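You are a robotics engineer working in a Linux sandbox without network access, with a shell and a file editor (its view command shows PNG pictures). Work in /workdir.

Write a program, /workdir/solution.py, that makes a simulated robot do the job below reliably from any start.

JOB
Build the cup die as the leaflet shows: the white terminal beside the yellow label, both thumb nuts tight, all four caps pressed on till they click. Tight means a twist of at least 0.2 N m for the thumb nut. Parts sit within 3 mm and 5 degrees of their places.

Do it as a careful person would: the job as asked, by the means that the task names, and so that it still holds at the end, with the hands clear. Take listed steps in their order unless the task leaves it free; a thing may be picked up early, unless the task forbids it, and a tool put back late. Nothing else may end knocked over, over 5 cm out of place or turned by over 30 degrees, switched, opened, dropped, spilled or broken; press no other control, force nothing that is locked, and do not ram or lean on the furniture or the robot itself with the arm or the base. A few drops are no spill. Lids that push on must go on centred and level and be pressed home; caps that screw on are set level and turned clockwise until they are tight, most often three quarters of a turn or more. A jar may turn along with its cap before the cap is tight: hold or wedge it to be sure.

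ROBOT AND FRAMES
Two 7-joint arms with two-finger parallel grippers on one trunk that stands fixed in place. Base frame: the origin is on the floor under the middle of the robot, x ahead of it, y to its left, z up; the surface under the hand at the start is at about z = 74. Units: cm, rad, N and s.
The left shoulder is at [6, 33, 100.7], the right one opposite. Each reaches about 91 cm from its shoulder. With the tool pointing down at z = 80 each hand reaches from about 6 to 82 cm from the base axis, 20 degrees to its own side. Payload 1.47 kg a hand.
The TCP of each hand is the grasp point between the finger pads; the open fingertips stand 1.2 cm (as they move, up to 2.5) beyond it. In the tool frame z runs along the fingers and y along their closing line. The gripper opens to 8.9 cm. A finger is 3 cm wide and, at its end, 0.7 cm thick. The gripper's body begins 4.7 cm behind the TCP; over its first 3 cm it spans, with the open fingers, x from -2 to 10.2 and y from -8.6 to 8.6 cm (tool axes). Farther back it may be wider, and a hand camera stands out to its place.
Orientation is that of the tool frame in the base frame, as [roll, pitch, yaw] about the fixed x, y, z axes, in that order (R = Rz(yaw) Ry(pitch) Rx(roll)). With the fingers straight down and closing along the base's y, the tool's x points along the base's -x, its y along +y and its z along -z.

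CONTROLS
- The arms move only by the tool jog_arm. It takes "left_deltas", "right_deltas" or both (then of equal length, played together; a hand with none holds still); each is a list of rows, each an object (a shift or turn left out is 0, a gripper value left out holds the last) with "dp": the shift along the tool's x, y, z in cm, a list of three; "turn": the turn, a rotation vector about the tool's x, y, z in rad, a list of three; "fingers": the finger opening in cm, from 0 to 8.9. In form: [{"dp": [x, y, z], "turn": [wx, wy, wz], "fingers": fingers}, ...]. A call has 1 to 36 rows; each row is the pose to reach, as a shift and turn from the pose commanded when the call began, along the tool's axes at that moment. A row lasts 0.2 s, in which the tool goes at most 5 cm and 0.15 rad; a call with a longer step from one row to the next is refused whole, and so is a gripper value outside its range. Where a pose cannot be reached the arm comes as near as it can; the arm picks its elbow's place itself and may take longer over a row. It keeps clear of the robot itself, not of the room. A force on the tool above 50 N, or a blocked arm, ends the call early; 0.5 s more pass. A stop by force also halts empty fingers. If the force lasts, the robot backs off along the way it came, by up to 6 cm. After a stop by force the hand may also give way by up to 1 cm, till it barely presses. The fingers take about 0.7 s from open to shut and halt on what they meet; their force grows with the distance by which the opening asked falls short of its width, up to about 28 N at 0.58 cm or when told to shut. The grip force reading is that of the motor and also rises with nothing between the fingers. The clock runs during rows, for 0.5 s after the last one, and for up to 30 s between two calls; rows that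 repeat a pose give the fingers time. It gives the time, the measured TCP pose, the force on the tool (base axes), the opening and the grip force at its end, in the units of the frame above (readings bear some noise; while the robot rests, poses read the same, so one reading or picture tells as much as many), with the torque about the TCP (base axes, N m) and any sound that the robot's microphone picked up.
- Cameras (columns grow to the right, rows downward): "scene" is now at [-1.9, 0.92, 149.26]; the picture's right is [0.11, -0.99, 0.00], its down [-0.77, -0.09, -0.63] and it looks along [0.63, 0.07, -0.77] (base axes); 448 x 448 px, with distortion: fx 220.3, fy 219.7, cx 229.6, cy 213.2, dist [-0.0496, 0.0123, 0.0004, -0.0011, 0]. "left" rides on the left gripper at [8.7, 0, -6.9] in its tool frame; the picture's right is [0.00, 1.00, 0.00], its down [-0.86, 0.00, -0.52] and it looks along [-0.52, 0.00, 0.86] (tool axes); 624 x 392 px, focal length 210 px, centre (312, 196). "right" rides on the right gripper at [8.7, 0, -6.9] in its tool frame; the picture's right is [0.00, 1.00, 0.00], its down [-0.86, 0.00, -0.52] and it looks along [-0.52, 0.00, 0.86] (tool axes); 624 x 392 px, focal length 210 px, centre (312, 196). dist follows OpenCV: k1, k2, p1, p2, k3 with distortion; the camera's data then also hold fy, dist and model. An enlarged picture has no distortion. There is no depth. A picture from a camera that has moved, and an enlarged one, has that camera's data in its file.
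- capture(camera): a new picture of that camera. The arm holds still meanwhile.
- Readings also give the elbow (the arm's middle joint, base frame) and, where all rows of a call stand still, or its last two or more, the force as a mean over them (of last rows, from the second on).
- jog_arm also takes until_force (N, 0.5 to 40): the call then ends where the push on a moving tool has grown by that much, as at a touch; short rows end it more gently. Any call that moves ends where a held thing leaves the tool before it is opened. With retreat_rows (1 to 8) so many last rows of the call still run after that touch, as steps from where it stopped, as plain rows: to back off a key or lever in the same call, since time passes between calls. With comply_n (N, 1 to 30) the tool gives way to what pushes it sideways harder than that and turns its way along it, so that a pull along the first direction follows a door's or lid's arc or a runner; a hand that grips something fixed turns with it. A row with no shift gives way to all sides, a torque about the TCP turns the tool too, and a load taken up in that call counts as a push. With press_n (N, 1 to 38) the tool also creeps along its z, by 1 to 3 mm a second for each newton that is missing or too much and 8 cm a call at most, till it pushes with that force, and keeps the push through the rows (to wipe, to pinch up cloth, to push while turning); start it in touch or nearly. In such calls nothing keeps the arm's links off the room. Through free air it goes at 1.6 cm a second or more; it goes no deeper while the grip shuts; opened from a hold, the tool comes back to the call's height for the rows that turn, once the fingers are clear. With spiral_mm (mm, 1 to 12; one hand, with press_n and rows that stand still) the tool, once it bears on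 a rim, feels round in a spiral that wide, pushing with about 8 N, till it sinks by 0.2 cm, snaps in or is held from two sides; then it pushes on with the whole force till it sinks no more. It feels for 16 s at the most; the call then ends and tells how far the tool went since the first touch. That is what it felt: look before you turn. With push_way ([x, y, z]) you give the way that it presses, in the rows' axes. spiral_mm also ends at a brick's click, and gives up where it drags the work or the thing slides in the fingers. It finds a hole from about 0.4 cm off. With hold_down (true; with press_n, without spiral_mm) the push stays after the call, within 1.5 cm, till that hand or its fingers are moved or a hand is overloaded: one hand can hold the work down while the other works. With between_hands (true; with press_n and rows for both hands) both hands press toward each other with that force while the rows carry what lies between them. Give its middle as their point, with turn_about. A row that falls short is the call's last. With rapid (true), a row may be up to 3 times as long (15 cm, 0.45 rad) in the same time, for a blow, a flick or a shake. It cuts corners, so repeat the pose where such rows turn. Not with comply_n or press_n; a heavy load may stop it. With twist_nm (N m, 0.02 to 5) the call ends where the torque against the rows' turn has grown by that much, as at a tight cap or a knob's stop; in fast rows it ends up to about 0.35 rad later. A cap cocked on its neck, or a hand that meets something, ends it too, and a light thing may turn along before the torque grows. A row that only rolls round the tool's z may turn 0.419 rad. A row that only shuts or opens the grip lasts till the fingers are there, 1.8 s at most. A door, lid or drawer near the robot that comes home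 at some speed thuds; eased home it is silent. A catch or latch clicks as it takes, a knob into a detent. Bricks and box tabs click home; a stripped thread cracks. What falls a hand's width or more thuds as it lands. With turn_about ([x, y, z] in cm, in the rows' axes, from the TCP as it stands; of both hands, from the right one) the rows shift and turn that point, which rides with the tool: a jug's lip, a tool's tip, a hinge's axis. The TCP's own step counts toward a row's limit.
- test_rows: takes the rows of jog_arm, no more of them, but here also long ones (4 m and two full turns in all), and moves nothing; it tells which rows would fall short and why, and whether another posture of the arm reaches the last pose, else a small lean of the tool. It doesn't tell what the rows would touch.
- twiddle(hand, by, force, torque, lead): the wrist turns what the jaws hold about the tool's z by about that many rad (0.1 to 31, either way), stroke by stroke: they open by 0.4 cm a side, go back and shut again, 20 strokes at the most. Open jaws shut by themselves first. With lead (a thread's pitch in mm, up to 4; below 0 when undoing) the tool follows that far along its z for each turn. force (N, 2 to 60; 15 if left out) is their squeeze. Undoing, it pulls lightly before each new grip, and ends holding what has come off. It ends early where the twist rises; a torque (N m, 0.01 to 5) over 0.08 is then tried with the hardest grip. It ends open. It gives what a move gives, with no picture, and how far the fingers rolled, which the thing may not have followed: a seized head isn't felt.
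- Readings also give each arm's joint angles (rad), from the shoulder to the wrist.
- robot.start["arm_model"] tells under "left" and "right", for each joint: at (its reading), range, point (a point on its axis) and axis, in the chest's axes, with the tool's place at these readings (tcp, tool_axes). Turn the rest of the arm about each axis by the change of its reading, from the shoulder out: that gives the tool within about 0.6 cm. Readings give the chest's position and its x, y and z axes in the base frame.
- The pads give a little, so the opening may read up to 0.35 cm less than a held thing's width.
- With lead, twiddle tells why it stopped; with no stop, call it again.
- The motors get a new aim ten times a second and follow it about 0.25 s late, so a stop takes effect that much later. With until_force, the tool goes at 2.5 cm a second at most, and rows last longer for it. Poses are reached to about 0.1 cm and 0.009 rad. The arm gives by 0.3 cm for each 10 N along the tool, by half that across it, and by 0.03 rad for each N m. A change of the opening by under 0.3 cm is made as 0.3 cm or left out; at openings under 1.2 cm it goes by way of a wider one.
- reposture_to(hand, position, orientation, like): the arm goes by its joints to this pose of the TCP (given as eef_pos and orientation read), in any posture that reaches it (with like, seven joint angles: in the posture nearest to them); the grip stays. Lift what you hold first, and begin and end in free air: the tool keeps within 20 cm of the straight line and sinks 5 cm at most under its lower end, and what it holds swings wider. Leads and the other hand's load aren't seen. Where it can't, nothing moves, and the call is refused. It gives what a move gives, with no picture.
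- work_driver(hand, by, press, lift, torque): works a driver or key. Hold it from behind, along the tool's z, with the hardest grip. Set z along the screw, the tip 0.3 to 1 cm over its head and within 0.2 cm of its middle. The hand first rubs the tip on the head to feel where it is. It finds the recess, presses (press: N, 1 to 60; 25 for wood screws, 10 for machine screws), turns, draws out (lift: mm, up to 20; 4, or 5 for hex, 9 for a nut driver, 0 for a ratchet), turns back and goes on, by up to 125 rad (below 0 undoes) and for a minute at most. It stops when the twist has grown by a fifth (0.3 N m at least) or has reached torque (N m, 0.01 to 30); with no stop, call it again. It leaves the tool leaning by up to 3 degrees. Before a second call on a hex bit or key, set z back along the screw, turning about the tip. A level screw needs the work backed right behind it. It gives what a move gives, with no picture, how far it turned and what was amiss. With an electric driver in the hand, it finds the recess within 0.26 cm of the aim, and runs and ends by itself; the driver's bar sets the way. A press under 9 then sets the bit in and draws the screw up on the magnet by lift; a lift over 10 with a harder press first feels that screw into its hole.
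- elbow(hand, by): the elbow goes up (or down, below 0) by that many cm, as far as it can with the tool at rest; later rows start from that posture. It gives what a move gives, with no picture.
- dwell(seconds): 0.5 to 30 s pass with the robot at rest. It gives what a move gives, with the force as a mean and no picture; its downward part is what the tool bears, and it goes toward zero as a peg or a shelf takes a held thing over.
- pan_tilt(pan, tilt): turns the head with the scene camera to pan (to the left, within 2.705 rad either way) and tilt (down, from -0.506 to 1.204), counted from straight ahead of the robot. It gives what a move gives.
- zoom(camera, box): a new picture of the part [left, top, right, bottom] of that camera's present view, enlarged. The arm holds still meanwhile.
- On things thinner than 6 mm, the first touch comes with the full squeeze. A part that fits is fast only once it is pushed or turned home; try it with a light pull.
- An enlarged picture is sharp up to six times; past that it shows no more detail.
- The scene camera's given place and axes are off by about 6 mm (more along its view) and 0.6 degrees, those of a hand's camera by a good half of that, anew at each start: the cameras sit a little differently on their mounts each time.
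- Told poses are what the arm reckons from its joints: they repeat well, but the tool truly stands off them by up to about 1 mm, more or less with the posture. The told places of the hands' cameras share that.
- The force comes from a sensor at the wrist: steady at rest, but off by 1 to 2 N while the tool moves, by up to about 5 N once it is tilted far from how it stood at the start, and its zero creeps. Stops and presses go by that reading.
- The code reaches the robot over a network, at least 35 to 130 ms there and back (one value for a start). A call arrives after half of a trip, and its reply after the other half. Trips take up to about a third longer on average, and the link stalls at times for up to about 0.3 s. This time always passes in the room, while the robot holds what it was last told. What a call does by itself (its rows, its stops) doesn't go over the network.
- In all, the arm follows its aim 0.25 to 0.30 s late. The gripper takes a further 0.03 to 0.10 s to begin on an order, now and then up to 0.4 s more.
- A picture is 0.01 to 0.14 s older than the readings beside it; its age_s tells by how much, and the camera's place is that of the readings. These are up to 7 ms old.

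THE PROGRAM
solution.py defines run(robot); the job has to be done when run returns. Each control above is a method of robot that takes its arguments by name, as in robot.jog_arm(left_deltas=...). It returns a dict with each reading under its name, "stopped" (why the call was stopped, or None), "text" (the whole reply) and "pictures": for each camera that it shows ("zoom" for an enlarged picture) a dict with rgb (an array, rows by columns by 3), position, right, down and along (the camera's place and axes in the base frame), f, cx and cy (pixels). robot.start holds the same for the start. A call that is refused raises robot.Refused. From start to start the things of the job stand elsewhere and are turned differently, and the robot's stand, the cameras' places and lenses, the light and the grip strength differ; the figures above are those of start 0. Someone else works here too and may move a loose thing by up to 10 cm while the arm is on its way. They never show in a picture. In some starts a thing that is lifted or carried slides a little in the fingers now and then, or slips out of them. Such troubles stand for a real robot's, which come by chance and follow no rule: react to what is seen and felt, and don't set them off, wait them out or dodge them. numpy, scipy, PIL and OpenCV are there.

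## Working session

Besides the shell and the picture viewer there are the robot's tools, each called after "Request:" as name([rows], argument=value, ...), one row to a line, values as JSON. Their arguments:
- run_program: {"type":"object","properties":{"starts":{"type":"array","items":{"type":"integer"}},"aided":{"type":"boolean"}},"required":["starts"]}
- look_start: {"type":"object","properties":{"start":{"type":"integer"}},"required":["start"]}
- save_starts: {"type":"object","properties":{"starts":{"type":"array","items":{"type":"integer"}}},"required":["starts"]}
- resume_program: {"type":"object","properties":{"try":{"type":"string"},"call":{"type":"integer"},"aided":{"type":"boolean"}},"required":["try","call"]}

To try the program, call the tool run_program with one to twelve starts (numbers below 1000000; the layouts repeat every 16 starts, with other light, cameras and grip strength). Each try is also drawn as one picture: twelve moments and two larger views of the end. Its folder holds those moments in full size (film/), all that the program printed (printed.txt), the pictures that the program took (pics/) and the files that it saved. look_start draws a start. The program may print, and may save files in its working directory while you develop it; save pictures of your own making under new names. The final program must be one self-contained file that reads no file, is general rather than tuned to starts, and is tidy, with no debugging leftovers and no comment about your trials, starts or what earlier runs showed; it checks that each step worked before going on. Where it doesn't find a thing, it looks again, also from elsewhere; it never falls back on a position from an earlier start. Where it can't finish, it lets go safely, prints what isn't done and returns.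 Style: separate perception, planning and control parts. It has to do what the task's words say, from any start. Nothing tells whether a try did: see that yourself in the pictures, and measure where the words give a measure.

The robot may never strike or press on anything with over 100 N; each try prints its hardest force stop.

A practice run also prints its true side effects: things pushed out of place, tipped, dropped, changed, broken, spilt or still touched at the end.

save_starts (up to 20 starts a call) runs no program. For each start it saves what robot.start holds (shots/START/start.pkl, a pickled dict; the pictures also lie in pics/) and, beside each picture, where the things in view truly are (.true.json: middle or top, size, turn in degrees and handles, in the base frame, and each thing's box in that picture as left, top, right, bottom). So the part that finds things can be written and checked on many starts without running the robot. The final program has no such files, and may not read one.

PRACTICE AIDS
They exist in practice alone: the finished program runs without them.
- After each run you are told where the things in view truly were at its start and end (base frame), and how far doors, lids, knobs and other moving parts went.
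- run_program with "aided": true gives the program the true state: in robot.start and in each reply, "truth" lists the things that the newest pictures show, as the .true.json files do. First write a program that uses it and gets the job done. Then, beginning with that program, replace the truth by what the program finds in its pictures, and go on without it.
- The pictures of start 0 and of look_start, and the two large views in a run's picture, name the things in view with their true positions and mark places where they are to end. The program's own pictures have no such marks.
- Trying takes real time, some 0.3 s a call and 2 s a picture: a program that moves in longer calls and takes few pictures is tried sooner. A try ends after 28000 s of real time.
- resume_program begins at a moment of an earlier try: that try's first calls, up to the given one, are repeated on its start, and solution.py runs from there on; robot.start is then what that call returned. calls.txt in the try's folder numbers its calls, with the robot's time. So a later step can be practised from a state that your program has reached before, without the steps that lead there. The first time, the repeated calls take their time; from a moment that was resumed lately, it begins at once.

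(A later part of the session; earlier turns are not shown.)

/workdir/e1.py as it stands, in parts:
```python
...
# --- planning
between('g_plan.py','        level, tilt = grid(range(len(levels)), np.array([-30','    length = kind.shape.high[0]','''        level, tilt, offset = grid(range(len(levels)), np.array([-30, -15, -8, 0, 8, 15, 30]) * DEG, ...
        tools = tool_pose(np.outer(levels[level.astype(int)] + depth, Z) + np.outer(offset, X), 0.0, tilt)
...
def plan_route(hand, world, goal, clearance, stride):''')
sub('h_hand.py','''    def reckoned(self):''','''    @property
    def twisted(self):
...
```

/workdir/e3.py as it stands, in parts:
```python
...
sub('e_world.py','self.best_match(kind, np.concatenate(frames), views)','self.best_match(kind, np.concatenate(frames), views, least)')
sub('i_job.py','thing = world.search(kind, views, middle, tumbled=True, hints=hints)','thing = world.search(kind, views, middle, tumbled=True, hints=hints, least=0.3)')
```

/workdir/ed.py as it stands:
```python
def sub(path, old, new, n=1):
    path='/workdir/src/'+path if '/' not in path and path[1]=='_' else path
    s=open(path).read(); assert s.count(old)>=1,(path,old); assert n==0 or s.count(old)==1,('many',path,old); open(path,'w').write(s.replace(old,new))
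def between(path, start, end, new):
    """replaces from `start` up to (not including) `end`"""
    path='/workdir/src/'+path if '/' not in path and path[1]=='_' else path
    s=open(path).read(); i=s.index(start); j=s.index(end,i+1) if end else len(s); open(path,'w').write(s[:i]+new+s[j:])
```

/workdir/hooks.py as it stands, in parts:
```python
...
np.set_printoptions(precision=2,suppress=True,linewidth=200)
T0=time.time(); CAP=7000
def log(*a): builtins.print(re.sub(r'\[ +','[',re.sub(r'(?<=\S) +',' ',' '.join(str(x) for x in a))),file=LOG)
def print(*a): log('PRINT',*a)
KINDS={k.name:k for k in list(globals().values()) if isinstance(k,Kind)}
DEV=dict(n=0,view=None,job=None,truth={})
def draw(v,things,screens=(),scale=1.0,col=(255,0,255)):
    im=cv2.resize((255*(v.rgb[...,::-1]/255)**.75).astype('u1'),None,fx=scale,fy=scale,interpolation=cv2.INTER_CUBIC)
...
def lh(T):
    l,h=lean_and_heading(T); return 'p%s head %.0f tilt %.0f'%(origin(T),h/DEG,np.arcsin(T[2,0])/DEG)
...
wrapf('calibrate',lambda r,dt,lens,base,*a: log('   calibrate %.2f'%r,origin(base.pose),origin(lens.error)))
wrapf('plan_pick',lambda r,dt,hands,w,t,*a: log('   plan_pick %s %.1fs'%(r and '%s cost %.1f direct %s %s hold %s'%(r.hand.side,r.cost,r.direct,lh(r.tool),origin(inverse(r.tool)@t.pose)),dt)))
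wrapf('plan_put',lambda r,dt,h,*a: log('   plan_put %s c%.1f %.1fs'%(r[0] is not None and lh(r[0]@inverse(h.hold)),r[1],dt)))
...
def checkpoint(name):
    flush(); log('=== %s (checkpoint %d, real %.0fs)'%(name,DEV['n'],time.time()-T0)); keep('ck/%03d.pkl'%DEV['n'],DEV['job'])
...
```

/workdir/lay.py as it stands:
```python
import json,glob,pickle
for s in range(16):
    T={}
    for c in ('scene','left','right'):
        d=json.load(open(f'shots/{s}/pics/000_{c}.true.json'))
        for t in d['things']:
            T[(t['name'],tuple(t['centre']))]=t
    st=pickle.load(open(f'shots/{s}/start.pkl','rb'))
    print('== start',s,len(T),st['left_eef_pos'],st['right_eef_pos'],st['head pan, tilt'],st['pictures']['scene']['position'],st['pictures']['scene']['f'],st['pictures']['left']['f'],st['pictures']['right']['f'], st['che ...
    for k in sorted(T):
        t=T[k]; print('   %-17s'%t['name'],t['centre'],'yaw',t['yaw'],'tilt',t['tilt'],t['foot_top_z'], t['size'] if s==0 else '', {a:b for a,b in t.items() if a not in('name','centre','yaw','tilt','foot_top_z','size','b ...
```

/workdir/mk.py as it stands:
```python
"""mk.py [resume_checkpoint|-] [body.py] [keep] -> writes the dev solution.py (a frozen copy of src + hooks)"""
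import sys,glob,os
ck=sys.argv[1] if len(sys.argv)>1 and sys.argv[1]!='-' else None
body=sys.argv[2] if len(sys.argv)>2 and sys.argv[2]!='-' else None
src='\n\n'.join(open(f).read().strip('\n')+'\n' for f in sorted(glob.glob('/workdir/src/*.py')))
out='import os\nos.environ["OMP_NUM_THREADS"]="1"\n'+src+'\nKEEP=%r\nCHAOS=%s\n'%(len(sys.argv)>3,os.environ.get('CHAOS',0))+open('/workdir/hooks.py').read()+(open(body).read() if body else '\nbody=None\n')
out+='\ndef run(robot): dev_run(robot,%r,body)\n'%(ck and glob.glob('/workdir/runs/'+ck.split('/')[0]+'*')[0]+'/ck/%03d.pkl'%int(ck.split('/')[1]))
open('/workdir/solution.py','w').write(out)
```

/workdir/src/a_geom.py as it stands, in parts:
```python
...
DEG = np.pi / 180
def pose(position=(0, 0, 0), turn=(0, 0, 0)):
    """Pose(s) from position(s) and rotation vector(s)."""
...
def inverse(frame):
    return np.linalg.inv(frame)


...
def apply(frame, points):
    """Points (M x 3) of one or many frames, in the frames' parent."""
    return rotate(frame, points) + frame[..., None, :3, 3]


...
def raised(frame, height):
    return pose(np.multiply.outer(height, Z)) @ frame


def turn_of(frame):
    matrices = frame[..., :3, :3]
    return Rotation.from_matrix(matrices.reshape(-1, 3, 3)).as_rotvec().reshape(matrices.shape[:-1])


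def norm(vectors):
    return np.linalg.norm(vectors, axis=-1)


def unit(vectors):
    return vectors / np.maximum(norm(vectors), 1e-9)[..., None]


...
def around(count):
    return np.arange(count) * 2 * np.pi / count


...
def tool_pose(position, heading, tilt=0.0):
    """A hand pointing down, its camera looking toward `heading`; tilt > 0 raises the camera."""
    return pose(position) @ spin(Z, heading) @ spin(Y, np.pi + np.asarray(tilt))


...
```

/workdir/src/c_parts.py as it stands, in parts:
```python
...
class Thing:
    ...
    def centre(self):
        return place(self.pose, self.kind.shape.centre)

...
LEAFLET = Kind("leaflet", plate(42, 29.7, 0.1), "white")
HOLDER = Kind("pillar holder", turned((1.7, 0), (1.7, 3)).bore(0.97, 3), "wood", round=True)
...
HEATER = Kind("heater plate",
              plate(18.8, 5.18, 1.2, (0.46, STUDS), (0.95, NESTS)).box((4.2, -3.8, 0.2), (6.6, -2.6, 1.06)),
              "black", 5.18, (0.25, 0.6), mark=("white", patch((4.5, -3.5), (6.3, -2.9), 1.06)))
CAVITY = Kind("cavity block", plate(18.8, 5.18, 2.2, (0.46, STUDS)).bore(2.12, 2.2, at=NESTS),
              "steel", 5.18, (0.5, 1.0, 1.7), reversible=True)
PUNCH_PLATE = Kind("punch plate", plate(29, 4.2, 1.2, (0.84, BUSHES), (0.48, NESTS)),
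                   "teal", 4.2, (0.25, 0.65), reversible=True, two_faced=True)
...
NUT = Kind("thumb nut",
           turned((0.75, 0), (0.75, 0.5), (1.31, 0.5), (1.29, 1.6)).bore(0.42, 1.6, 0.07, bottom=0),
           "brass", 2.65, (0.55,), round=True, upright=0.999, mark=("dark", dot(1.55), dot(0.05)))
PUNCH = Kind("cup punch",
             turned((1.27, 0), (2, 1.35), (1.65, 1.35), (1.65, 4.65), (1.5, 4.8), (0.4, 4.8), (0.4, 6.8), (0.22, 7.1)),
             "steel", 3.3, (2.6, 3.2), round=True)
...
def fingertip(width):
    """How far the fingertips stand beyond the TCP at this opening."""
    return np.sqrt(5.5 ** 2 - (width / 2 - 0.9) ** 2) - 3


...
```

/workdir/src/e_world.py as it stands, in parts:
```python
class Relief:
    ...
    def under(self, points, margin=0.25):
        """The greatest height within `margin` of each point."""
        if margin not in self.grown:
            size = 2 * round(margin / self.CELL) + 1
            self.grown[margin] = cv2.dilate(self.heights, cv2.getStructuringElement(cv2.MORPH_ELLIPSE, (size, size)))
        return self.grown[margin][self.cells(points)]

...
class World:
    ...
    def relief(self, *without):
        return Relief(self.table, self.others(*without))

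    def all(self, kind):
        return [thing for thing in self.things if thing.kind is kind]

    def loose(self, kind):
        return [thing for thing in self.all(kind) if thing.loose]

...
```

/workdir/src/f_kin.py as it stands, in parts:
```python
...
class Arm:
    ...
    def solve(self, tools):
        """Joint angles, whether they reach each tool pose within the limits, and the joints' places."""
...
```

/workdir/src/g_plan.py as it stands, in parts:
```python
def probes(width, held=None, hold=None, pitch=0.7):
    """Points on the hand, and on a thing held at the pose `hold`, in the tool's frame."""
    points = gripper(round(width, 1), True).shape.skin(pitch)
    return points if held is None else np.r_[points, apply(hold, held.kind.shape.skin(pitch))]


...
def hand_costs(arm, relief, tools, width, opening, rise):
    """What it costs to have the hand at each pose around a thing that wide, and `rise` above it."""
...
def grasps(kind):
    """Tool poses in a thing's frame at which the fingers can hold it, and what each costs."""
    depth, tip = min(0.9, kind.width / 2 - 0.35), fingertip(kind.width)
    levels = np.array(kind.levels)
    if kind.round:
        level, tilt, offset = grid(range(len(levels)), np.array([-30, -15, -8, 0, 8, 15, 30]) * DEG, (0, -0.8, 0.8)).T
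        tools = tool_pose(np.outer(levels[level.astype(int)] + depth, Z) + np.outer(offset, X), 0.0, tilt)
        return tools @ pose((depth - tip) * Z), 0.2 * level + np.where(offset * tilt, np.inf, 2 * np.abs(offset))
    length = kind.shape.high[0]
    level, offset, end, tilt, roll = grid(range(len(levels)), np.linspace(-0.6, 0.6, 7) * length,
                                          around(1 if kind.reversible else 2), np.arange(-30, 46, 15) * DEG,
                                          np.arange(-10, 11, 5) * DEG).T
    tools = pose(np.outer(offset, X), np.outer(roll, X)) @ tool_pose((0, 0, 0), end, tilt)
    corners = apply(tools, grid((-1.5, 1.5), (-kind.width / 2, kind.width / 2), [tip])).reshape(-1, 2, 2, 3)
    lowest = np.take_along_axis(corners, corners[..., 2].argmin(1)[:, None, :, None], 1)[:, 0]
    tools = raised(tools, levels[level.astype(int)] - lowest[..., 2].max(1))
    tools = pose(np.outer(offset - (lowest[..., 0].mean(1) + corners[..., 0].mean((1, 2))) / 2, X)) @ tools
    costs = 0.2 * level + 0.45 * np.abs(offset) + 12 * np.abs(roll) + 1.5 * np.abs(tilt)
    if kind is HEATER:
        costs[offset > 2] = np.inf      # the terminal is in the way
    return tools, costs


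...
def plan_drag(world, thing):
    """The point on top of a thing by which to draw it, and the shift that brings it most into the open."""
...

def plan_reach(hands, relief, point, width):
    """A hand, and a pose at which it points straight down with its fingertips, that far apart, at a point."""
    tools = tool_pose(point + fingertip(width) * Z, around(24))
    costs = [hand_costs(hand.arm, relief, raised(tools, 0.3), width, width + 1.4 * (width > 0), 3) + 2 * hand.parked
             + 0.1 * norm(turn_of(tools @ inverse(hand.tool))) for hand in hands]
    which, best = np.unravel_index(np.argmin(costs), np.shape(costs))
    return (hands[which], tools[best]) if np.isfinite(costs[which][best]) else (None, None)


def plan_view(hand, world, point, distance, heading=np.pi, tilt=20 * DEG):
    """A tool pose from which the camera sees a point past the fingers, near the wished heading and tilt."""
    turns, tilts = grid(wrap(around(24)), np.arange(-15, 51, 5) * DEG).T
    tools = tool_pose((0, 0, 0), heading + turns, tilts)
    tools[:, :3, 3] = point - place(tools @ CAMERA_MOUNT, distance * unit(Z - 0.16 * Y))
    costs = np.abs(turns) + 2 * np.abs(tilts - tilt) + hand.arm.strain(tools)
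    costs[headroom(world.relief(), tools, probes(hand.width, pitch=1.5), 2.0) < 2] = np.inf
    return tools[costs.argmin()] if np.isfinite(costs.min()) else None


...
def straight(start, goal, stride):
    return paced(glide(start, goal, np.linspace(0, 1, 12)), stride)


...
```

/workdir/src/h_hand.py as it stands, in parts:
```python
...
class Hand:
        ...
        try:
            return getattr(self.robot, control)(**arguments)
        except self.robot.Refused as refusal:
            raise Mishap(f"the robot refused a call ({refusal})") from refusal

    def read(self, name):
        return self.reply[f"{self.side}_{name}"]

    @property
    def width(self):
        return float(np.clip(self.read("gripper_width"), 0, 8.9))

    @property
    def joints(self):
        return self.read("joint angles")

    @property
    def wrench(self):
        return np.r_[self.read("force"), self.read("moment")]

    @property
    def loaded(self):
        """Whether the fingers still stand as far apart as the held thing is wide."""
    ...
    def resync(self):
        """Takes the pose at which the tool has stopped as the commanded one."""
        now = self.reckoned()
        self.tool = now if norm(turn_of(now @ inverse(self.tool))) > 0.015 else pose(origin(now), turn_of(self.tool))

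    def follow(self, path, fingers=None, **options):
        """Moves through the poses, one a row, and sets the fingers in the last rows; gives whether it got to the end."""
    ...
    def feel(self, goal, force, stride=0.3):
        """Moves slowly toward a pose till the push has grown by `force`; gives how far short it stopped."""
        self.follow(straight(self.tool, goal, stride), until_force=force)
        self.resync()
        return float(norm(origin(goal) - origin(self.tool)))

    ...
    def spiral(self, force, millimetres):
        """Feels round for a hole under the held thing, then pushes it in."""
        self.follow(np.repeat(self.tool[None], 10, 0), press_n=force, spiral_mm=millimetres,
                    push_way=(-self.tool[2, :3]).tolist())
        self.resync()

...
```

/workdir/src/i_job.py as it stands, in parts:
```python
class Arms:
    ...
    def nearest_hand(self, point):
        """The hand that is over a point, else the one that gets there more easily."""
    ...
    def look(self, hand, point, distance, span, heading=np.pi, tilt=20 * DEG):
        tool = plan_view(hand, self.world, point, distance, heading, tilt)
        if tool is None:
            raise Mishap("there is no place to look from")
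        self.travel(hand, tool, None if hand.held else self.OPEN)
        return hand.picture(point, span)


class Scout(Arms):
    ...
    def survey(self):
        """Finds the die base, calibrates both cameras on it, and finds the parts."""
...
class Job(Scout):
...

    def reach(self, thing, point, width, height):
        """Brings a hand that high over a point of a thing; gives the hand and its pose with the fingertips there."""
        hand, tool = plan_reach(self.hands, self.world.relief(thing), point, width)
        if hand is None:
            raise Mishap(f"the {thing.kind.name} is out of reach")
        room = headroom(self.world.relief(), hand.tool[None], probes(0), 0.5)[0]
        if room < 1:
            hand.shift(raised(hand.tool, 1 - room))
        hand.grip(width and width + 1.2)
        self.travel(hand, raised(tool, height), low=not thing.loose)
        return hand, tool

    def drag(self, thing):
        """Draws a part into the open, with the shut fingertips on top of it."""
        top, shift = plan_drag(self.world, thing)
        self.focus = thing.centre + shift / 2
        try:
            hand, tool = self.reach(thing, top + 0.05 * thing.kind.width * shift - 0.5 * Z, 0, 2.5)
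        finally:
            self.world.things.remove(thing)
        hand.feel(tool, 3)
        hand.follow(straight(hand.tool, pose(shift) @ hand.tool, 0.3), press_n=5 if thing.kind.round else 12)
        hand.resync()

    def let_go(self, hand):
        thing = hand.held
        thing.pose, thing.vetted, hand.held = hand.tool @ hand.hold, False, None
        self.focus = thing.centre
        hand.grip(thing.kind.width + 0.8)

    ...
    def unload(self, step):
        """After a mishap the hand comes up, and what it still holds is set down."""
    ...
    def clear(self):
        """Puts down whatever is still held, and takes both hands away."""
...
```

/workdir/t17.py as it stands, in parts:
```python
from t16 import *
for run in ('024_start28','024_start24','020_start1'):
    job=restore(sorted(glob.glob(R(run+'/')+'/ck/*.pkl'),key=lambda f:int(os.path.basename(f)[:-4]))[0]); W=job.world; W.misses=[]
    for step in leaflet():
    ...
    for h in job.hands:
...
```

```bash
cd /workdir; cat >> t17.py <<'E'
    h=job.hands[0 if t.centre[1]>0 else 1]; j,ok,pl=h.arm.solve(picks); rel=W.relief(t); L=W.all(LEAFLET)[0]
    print('leaflet',apply(L.pose,[LEAFLET.shape.low,LEAFLET.shape.high]),'holders',[x.centre for x in W.all(HOLDER)])
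    for i in np.flatnonzero(ok)[np.argsort(costs[ok])][:8]:
        P=probes(5.6); Q=apply(picks[i],P); room=Q[:,2]-rel.under(Q,.25); k=room.argmin(); print('  >',lh(picks[i]),'%.2f'%room[k],P[k],Q[k],'wrist',pl[i,5],rel.under(pl[i,5],5))
E
python t17.py | grep -E "^leaflet|  >"; python lay.py | grep -i leaflet | head -3
```

```text
leaflet [[ 85.57  23.1   74.23]
  > p[79.52  4.03 77.61] head 86 tilt 44 -0.58 [-1.5   3.5   2.16] [76.53  3.58 74.45] wrist [69.06 19.97 95.02] 75.03165
  > p[79.52  4.03 78.01] head 86 tilt 44 -0.18 [-1.5   3.5   2.16] [76.53  3.58 74.85] wrist [69.05 19.97 95.42] 75.03165
  > p[79.52  6.32 77.68] head 87 tilt 29 -0.55 [-1.5   3.5   2.16] [76.54  6.55 74.48] wrist [68.3  17.97 97.8 ] 75.03165
  > p[79.52  6.32 77.68] head -93 tilt -29 -0.55 [ 1.5  -3.5   2.16] [76.54  6.55 74.48] wrist [68.31 17.97 97.8 ] 75.03165
  > p[79.52  6.32 78.08] head 87 tilt 29 -0.15 [-1.5   3.5   2.16] [76.54  6.55 74.88] wrist [68.3  17.99 98.19] 75.03165
  > p[79.52  6.32 78.08] head -93 tilt -29 -0.15 [ 1.5  -3.5   2.16] [76.54  6.55 74.88] wrist [68.3  17.99 98.19] 75.03165
  > p[79.53  6.93 77.61] head 86 tilt 44 -0.58 [-1.5   3.5   2.16] [76.53  6.48 74.45] wrist [69.16 22.52 95.39] 75.03165
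  > p[79.52  6.93 78.01] head 86 tilt 44 -0.18 [-1.5   3.5   2.16] [76.53  6.48 74.85] wrist [69.15 22.53 95.78] 75.03165
leaflet [[ 83.36  42.29  74.06]
  > p[79.46  3.56 77.89] head 88 tilt 30 -0.55 [-1.5   3.5   2.16] [76.47  3.76 74.69] wrist [68.18 15.67 97.71] 75.24487
  > p[79.46  3.56 77.89] head -92 tilt -30 -0.55 [ 1.5  -3.5   2.16] [76.47  3.76 74.69] wrist [68.19 15.67 97.71] 75.24487
  > p[79.46  3.56 78.29] head 88 tilt 30 -0.15 [-1.5   3.5   2.16] [76.47  3.76 75.09] wrist [68.18 15.68 98.1 ] 75.24487
  > p[79.46  3.56 78.29] head -92 tilt -30 -0.15 [ 1.5  -3.5   2.16] [76.47  3.76 75.09] wrist [68.19 15.68 98.1 ] 75.24487
  > p[79.46  4.17 77.82] head 86 tilt 44 -0.61 [-1.5 -7.6 -4.2] [86.59  8.23 81.02] wrist [68.93 20.01 95.29] 75.24487
  > p[79.46  4.17 78.22] head 86 tilt 44 -0.21 [-1.5 -7.6 -4.2] [86.59  8.23 81.42] wrist [68.92 20.01 95.68] 75.24487
  > p[79.45  6.46 77.88] head -92 tilt -30 -0.56 [ 1.5  -3.5   2.16] [76.46  6.66 74.69] wrist [68.17 18.06 98.  ] 75.24487
  > p[79.45  6.46 77.88] head 88 tilt 30 -0.56 [-1.5   3.5   2.16] [76.46  6.66 74.69] wrist [68.16 18.06 98.  ] 75.24487
leaflet [[ 83.72  34.11  73.72]
  > p[79.53 -5.5  77.94] head 92 tilt -30 -0.56 [1.5  3.5  2.16] [76.54 -5.66 74.74] wrist [ 68.15 -17.28  97.9 ] 75.30213
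  > p[79.53 -5.5  77.94] head -88 tilt 30 -0.56 [-1.5  -3.5   2.16] [76.54 -5.66 74.74] wrist [ 68.14 -17.27  97.9 ] 75.30213
  > p[79.53 -5.5  78.34] head 92 tilt -30 -0.16 [1.5  3.5  2.16] [76.54 -5.66 75.14] wrist [ 68.15 -17.3   98.29] 75.30213
  > p[79.53 -5.5  78.34] head -88 tilt 30 -0.16 [-1.5  -3.5   2.16] [76.54 -5.66 75.14] wrist [ 68.13 -17.29  98.29] 75.30213
  > p[79.52 -6.1  77.87] head -87 tilt 45 -0.59 [-1.5  -3.5   2.16] [76.54 -5.58 74.71] wrist [ 68.93 -21.72  95.51] 75.30213
  > p[79.52 -6.11 78.27] head -87 tilt 45 -0.19 [-1.5  -3.5   2.16] [76.54 -5.58 75.11] wrist [ 68.93 -21.74  95.89] 75.30213
  > p[79.5  -7.75 77.8 ] head -89 tilt 15 -0.56 [-1.5  -3.5   2.16] [76.48 -8.58 74.74] wrist [ 67.9  -15.28  99.61] 76.90028
  > p[79.5  -7.75 77.8 ] head 91 tilt -15 -0.56 [1.5  3.5  2.16] [76.48 -8.58 74.74] wrist [ 67.91 -15.29  99.61] 76.90028
```

```bash
cd /workdir; python lay.py | awk '/== start/{s=$3} /punch plate|cavity/{print s,$0}' | cut -c1-64 | paste - - ; grep -A42 "=== punch plate" runs/024_start24/log.txt | grep -v "tool off" | cut -c1-150 | head -24;  grep -A42 "=== punch plate" runs/021_start1/log.txt | grep -v "tool off" | cut -c1-150 | head -30
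```

```text
0    cavity block      [68.7, 46.0, 76.3] yaw 79.0 tilt 0 [75.2,	0    punch plate       [74.5, 8.0, 75.8] yaw -90.0 tilt 0 [75.2,
1    cavity block      [78.1, 26.0, 76.3] yaw -93.0 tilt 0 [75.2	1    punch plate       [79.5, -4.9, 75.8] yaw -91.0 tilt 0 [75.2
2    cavity block      [68.7, 44.5, 76.3] yaw -82.0 tilt 0 [75.2	2    punch plate       [74.5, 8.0, 75.8] yaw -90.0 tilt 0 [75.2,
3    cavity block      [72.9, 23.4, 76.3] yaw 81.0 tilt 0 [75.2,	3    punch plate       [74.5, -2.0, 75.8] yaw -90.0 tilt 0 [75.2
4    cavity block      [74.5, 37.5, 76.3] yaw -51.0 tilt 0 [75.2	4    punch plate       [74.5, 3.0, 75.8] yaw -90.0 tilt 0 [75.2,
5    cavity block      [75.1, 28.0, 76.3] yaw 71.0 tilt 0 [75.2,	5    punch plate       [74.5, -7.0, 75.8] yaw -90.0 tilt 0 [75.2
6    cavity block      [75.2, 38.5, 76.3] yaw -162.0 tilt 0 [75.	6    punch plate       [74.5, 3.0, 75.8] yaw -90.0 tilt 0 [75.2,
7    cavity block      [77.3, 31.6, 76.3] yaw -35.0 tilt 0 [75.2	7    punch plate       [74.5, -2.0, 75.8] yaw -90.0 tilt 0 [75.2
8    cavity block      [74.5, 31.0, 76.3] yaw -90.0 tilt 0 [75.2	8    punch plate       [79.5, 3.0, 75.8] yaw -90.0 tilt 0 [75.2,
9    cavity block      [71.4, 35.1, 76.3] yaw 67.0 tilt 0 [75.2,	9    punch plate       [74.5, 3.0, 75.8] yaw -90.0 tilt 0 [75.2,
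10    cavity block      [73.8, 17.9, 76.3] yaw 25.0 tilt 0 [75.2	10    punch plate       [74.5, -12.0, 75.8] yaw -90.0 tilt 0 [75
11    cavity block      [80.3, 38.5, 76.3] yaw -77.0 tilt 0 [75.	11    punch plate       [79.5, 3.0, 75.8] yaw -90.0 tilt 0 [75.2
12    cavity block      [81.3, 38.0, 76.3] yaw -170.0 tilt 0 [75	12    punch plate       [79.5, 3.0, 75.8] yaw -90.0 tilt 0 [75.2
13    cavity block      [78.3, 15.2, 76.3] yaw 167.0 tilt 7 [74.	13    punch plate       [74.5, -12.0, 75.8] yaw -90.0 tilt 0 [75
14    cavity block      [69.5, 31.0, 76.3] yaw -90.0 tilt 0 [75.	14    punch plate       [75.8, 4.0, 75.8] yaw -91.0 tilt 0 [75.2
15    cavity block      [74.5, 31.0, 76.3] yaw -90.0 tilt 0 [75.	15    punch plate       [79.5, 3.0, 75.8] yaw -90.0 tilt 0 [75.2
=== punch plate (checkpoint 691, real 3485s)
   plan_pick left cost 18.4 direct False p[79.52 12.35 78.46] head 89 tilt 30 hold [6.37 0.28 7.43] 1.5s
692 R 8r p[56.25 -10.52 100.04] F[-1.2 -0.4 -1.4] w4.00
693 R repostu p[30.12 -51.96 104.03] F[-1.5 -0.5 -1.3] w4.00
694 L 27r f8.9 p[79.11 12.1 82.61] F[0.9 0.3 0.4] w8.87
   refine punch plate merit 0.97 at [79.46 2.99 75.85] lean 0.0 err[-0.04 -0.01 0.05]
696 L 5r f4.9 p[79.41 12.22 79.33] F[0.9 0.3 0.3] w4.87
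   refine punch plate merit 0.97 at [79.49 3.01 75.85] lean 0.0 err[-0.01 0.01 0.05]
698 L 3r p[79.4 12.13 79.06] F[1. 0.3 0.1] w4.87
699 L 3r until_=5 p[79.5 12.14 78.44] F[1. 0.6 0.2] w4.87
700 L 1r f0.0 p[79.47 12.11 78.4 ] F[1.5 0.1 0.1] w4.25
   held 0.95 d[0.03 0.12 -0.02] turn[-0.3 -0.1 0.5] err[0.1 -0.02 -0.02]
   plan_put p[59.39 34. 78.49] head 120 tilt 30 c2.0 2.5s
CHAOS drop punch plate row 14 of 19 at [66.65 21.67 77.69]
702 L 17r f5.2 p[60.04 33.12 80.39] F[1.2 0.5 -0.1] w5.21
703 L 1r f0.0 p[60.14 33.1 80.36] F[1.2 0.7 -0.3] w0.00
=== MISHAP punch plate: chaos (checkpoint 703, real 3531s)
PRINT punch plate: chaos
704 L 4r until_=15 p[60.1 33.18 81.36] F[1.2 0.4 -0.4] w0.00
705 L 18r f8.9 p[59.57 19.53 102.85] F[0.7 0.5 -0.4] w8.87
707 L 14r f8.9 p[61.88 33.48 99.26] F[1.1 0.4 -0.2] w8.87
709 L 14r f8.9 p[65.09 25.01 104.84] F[1. 0.5 -0.4] w8.87
711 L 14r f8.9 p[59.14 16.59 95.43] F[0.8 0.5 -0.9] w8.87
713 L 14r f8.9 p[61.03 31.8 102.8 ] F[0.9 0.2 -0.1] w8.87
=== punch plate (checkpoint 432, real 1869s)
   plan_pick right cost 9.3 direct False p[79.38 -11.16 78.74] head -89 tilt 30 hold [3.76 -0. 6.16] 1.2s
433 R 19r f8.9 p[79.02 -11.14 82.61] F[0.2 0.7 0.5] w8.89
   refine punch plate merit 0.00 at [79.46 -4.87 79.92] lean 4.8
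=== MISHAP punch plate: the punch plate isn't where it was (checkpoint 434, real 1876s)
PRINT punch plate: the punch plate isn't where it was
435 R 4r until_=15 p[79. -11.09 83.57] F[-0.6 0.5 0.5] w8.89
Traceback (most recent call last):
  File "solution.py", line 2142, in dev_run
    try: (body or Job.build)(job)
         ~~~~~~~~~~~~~~~~~~~^^^^^
  File "solution.py", line 1978, in build
    if not self.persist(step.name, lambda: self.do(step), lambda: self.recover(step)):
           ~~~~~~~~~~~~^^^^^^^^^^^^^^^^^^^^^^^^^^^^^^^^^^^^^^^^^^^^^^^^^^^^^^^^^^^^^^
  File "solution.py", line 2112, in persist
    return _persist(self,name,loud(action),loud(remedy))
  File "solution.py", line 1959, in persist
    remedy()
    ~~~~~~^^
  File "solution.py", line 2106, in g
    try: f()
         ~^^
  File "solution.py", line 1978, in <lambda>
    if not self.persist(step.name, lambda: self.do(step), lambda: self.recover(step)):
                                                                  ~~~~~~~~~~~~^^^^^^
  File "solution.py", line 1942, in recover
    self.unload(step)
    ~~~~~~~~~~~^^^^^^
  File "solution.py", line 1938, in unload
    self.world.things.remove(part)
```

```bash
cd /workdir; python - <<'E'
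from ed import *
sub('g_plan.py','np.linspace(-0.6, 0.6, 7) * length','np.linspace(-0.8, 0.8, 9) * length')
between('g_plan.py','def plan_reach','def plan_view','''def plan_reach(hands, relief, point, width, leans):
    """A hand, and a pose at which it has its fingertips, that far apart, at a point. It points straight down, or
    leans outward by one of the given angles."""
    plans = [(np.inf, None, None)]
    for hand in hands:
        outward = pose(point, np.outer(leans, unit(np.cross(point - hand.arm.shoulder, Z))))
        tools = (outward[:, None] @ tool_pose(fingertip(width) * Z, around(24))).reshape(-1, 4, 4)
        costs = hand_costs(hand.arm, relief, raised(tools, 0.3), width, width + 1.4 * (width > 0), 3)
        costs += 2 * hand.parked + 0.1 * norm(turn_of(tools @ inverse(hand.tool)))
        plans.append((costs.min(), hand, tools[costs.argmin()]))
    return min(plans, key=lambda plan: plan[0])[1:]


''')
sub('i_job.py','def reach(self, thing, point, width, height):','def reach(self, thing, point, width, height, leans=(0,)):')
sub('i_job.py','plan_reach(self.hands, self.world.relief(thing), point, width)','plan_reach(self.hands, self.world.relief(thing), point, width, leans)')
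between('i_job.py','    def drag(','    def let_go','''    def drag(self, thing):
        """Draws a part into the open, with the shut fingertips on top of it. It has to be looked for afterwards."""
        top, shift = plan_drag(self.world, thing)
        point, self.focus = top + 0.04 * thing.kind.width * shift - 0.3 * Z, thing.centre + shift / 2
        try:
            hand, tool = self.reach(thing, point, 0, 2.5, np.array([0, 15, 30]) * DEG)
        finally:
            self.world.things.remove(thing)
        hand.feel(tool, 3)
        hand.follow(straight(hand.tool, pose(shift) @ hand.tool, 0.3), press_n=5 if thing.kind.round else 12,
                    push_way=hand.down)
        hand.resync()

''')
sub('h_hand.py','''press_n=force, spiral_mm=millimetres,
                    push_way=(-self.tool[2, :3]).tolist())''','''press_n=force, spiral_mm=millimetres, push_way=self.down)''')
sub('h_hand.py','''    @property
    def loaded(self):''','''    @property
    def down(self):
        """The way down, in the tool's axes."""
        return (-self.tool[2, :3]).tolist()

    @property
    def loaded(self):''')
sub('hooks.py',"lambda r,dt,hands,w,t,*a: log('   plan_pick %s","lambda r,dt,hands,w,t,*a: log('   plan_pick %s")
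E
python t16.py 024_start28 024_start24 020_start1
cat > b2.py <<'E'
def body(job):
    job.survey(); W=job.world; checkpoint('surveyed')
    for kind in (PUNCH_PLATE,CAVITY,HEATER,NUT,PUNCH):
        t=W.loose(kind)[0]; c=t.centre
        try:
            job.drag(t); job.unload(job.steps[0])
            h=job.nearest_hand(c); v=job.look(h,c,32,45); log('dragged',kind.name,c,[x['centre'] for x in DEV['truth'] if x['name']==kind.name])
        except Mishap as m: log('MISHAP',m)
    job.clear()
E
CHAOS=0 python mk.py - b2.py keep
```

```text
024_start28 punch plate [80.  3. 76.] l c12.9 l30 > [64 26] ax0 t-30 h-76 > l c0.2 l0
024_start24 punch plate [79.  3. 76.] l c16.5 l30 > [64 26] ax0 t-30 h-76 > l c0.2 l0
024_start24 left punch cap [ 59. -16.  76.] r c2.7 l8
020_start1 no right ejector plug
020_start1 punch plate [80. -5. 76.] r c10.7 l31 > [ 68 -18] ax0 t30 h-89 > r c0.9 l0
```

Request:
run_program(starts=[28], aided=true)

```text
start 28: the program ran to its end; ended at 240 s after 92 calls; force stops 0; side effects: none; picture: runs/025_start28/film.png
truly, at the start (base frame, cm): insulating plate middle [51.6, 27.1, 75.6], turned -143.0 degrees; heater plate middle [66.5, 32.5, 75.8], turned -88.0 degrees; cavity block middle [81.3, 38.0, 76.3], turned -170.0 degrees; punch plate middle [79.5, 3.0, 75.8], turned -90.0 degrees; ejector plug middle [45.1, 2.0, 75.0], turned -91.0 degrees; cup punch middle [67.0, 19.3, 78.7], turned -7.0 degrees; draw ring middle [44.9, -4.2, 74.5], turned -29.0 degrees; guide pillar middle [78.5, -19.5, 80.7], turned -90.0 degrees; rubber spring middle [71.0, -18.5, 77.5], turned -90.0 degrees; ejector plug middle [54.5, -22.0, 76.2], turned -90.0 degrees; cup punch middle [70.5, 6.5, 78.7], turned -90.0 degrees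; draw ring middle [70.5, -9.7, 75.7], turned -90.0 degrees; guide pillar middle [78.5, -26.5, 80.7], turned -90.0 degrees; rubber spring middle [73.5, -28.4, 77.5], turned 157.0 degrees; thumb nut middle [54.5, -27.5, 76.0], turned 90.0 degrees; punch cap middle [62.5, -16.5, 76.0], turned 90.0 degrees
truly, at the end (base frame, cm): insulating plate middle [51.6, 27.1, 75.6], turned -143.0 degrees; heater plate middle [70.3, 32.6, 75.8], turned -74.0 degrees; cavity block middle [81.0, 41.2, 76.3], turned -162.0 degrees; punch plate middle [78.2, -0.4, 75.8], turned -90.0 degrees; ejector plug middle [45.1, 2.0, 75.0], turned -91.0 degrees; cup punch middle [67.0, 19.3, 78.7], turned -7.0 degrees; draw ring middle [44.9, -4.2, 74.5], turned -29.0 degrees; guide pillar middle [78.5, -19.5, 80.7], turned -90.0 degrees; rubber spring middle [71.0, -18.5, 77.5], turned -90.0 degrees; ejector plug middle [54.5, -22.0, 76.2], turned -90.0 degrees; cup punch middle [68.4, 13.8, 78.7], turned -90.0 degrees; draw ring middle [70.5, -9.7, 75.7], turned -90.0 degrees; guide pillar middle [78.5, -26.5, 80.7], turned -90.0 degrees; rubber spring middle [73.5, -28.4, 77.5], turned 157.0 degrees; thumb nut middle [54.5, -27.5, 76.0], turned 90.0 degrees; punch cap middle [62.5, -16.5, 76.0], turned 90.0 degrees
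done 0 real 311 0 mishaps
```

```bash
cd /workdir; grep -v "tool off" runs/025_start28/log.txt | sed -n '/surveyed/,$p' | cut -c1-170; grep "search" runs/025_start28/log.txt | cut -c1-100 | tail -9
```

```text
=== surveyed (checkpoint 51, real 137s)
   plan_drag [79.56 2.95 76.24] [-1.53 -3.7 0. ]
52 R 1r f0.0 p[30. -51.94 103.98] F[0.1 0. -0.1] w0.00
53 L repostu p[30. 51.96 103.82] F[0.3 0.2 0. ] w8.88
54 R 26r p[78.17 1.56 80.81] F[0. 0.4 -0.3] w0.00
55 R 10r until_=3 p[78.27 1.58 79.14] F[0.1 0.2 0.3] w0.00 STOP 9: touch
56 R 15r press_=12 p[77.14 -1.65 79.13] F[3.8 4. 11.5] w0.00
57 R 4r until_=15 p[76.83 -1.88 79.12] F[1.8 2. 3.6] w0.00
58 R 12r f8.9 p[72.93 2.69 97.39] F[0.1 0. -0.7] w8.88
59 R 3r f8.9 p[72.93 2.8 97.88] F[0.1 0. -0.5] w8.88
dragged punch plate [79.56 2.95 75.63] [[78.2, -0.4, 75.8]]
   plan_drag [81.37 38.02 77.37] [-1.53 3.7 0. ]
61 L 1r f0.0 p[30. 51.95 103.82] F[0.3 0.3 -0.1] w0.00
62 R 11r p[54.48 -7.01 100.09] F[0.2 0.1 -0.3] w8.88
63 R repostu p[30.09 -51.99 103.89] F[0.1 0.1 -0.1] w8.88
64 L 21r p[80.38 38.87 81.93] F[0.4 0. 0. ] w0.00
65 L 10r until_=3 p[80.47 38.83 79.97] F[-0.8 -0.3 1.6] w0.00 STOP 10: touch
66 L 15r press_=12 p[79.56 41.76 79.93] F[4.2 -7.2 11.8] w0.00
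67 L 4r until_=15 p[79.08 42.22 79.98] F[1.3 -3.2 4. ] w0.00
68 L 13r f8.9 p[76.56 38.23 98.18] F[0.4 0. -0.2] w8.88
69 L 3r f8.9 p[76.73 38.04 98.6 ] F[0.3 0.1 -0.2] w8.88
dragged cavity block [81.37 38.02 76.18] [[80.8, 41.1, 76.3]]
   plan_drag [66.53 32.48 76.24] [4. 0. 0.]
71 L 1r f0.0 p[76.72 38.03 98.6 ] F[0.2 0.1 -0.1] w0.00
72 L 11r p[67.32 32.51 80.84] F[0.4 0.3 0.2] w0.00
73 L 10r until_=3 p[67.35 32.47 78.78] F[0.3 0.3 0.7] w0.00 STOP 10: touch
74 L 15r press_=12 p[71.49 32.53 78.77] F[-3.1 0.1 11.3] w0.00
75 L 4r until_=15 p[71.29 32.47 78.94] F[0.4 0.1 0.1] w0.00
76 L 12r f8.9 p[61.88 32.56 97.98] F[0.3 -0.1 0.1] w8.88
dragged heater plate [66.53 32.48 75.62] [[70.3, 32.6, 75.8]]
   plan_drag [54.41 -33.51 76.63] [-3.7 1.53 0. ]
78 L 1r f0.0 p[61.89 32.55 97.99] F[0.3 0. 0. ] w0.00
79 L 25r p[53.32 -32.46 80.86] F[0.4 0.1 0.2] w0.00
80 L 10r until_=3 p[53.3 -32.48 79.33] F[0.5 0.3 0.3] w0.00 STOP 9: touch
81 L 15r press_=5 p[49.6 -30.9 77.2] F[-0.3 1.1 3. ] w0.00
82 L 4r until_=15 p[49.68 -30.94 78.16] F[0.4 0.2 -0.1] w0.00
83 L 12r f8.9 p[46.21 -31.38 97.05] F[0.3 -0.1 0.1] w8.88
dragged thumb nut [54.41 -33.51 75.83] [[54.5, -27.5, 76.0]]
   plan_drag [70.56 6.46 82.13] [-2.83 -2.83 0. ]
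85 L 1r f0.0 p[46.2 -31.38 97.07] F[0.2 -0.2 0.1] w0.00
86 L 20r p[70.24 6.03 86.69] F[0.2 0.2 -0.2] w0.00
87 L 10r until_=3 p[70.34 6.01 84.28] F[0.3 0.2 -0.1] w0.00
88 L 15r press_=5 p[67.46 3.18 80.08] F[0.2 0.1 0.1] w0.00
89 L 4r until_=15 p[67.46 3.14 81.07] F[0.2 0.2 -0.1] w0.00
90 L 11r f8.9 p[65.93 6.46 101. ] F[0.1 -0.2 -0.1] w8.88
dragged cup punch [70.56 6.46 78.57] [[67.0, 19.3, 78.7], [68.4, 13.8, 78.7]]
92 L repostu p[30.09 52.03 103.89] F[0.3 0.3 -0.1] w8.88
=== end (checkpoint 92, real 311s)
   search ejector plug [45.12 1.95 74.83] lean 0 err[0.02 -0.05 -0.17] 1.3s
   search punch cap [62.44 -16.67 75.84] lean 0 err[-0.06 -0.17 -0.16] 1.8s
   search punch cap [62.53 -21.48 75.84] lean 0 4.6s
   search pillar holder [78.49 -19.68 76.52] lean 1 1.7s
   locate[search_holders] guide pillar share 0.71 d[-0.01 -0.09 0.04] turn[0.9 0.5 -0. ] err[-0.03 -
   search guide pillar [78.47 -19.72 80.55] lean 0 err[-0.03 -0.22 -0.15] 2.5s
   search pillar holder [78.44 -26.68 76.6 ] lean 0 1.2s
   locate[search_holders] guide pillar share 0.78 d[-0. -0.01 0.06] turn[-0.1 0.3 -0. ] err[-0.04 -0
   search guide pillar [78.46 -26.69 80.66] lean 1 err[-0.04 -0.19 -0.04] 2.2s
```

```bash
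cd /workdir; sed -i 's/CAP=7000/CAP=9000/' hooks.py; CHAOS=0 python mk.py - - keep
```

```text
(no output)
```

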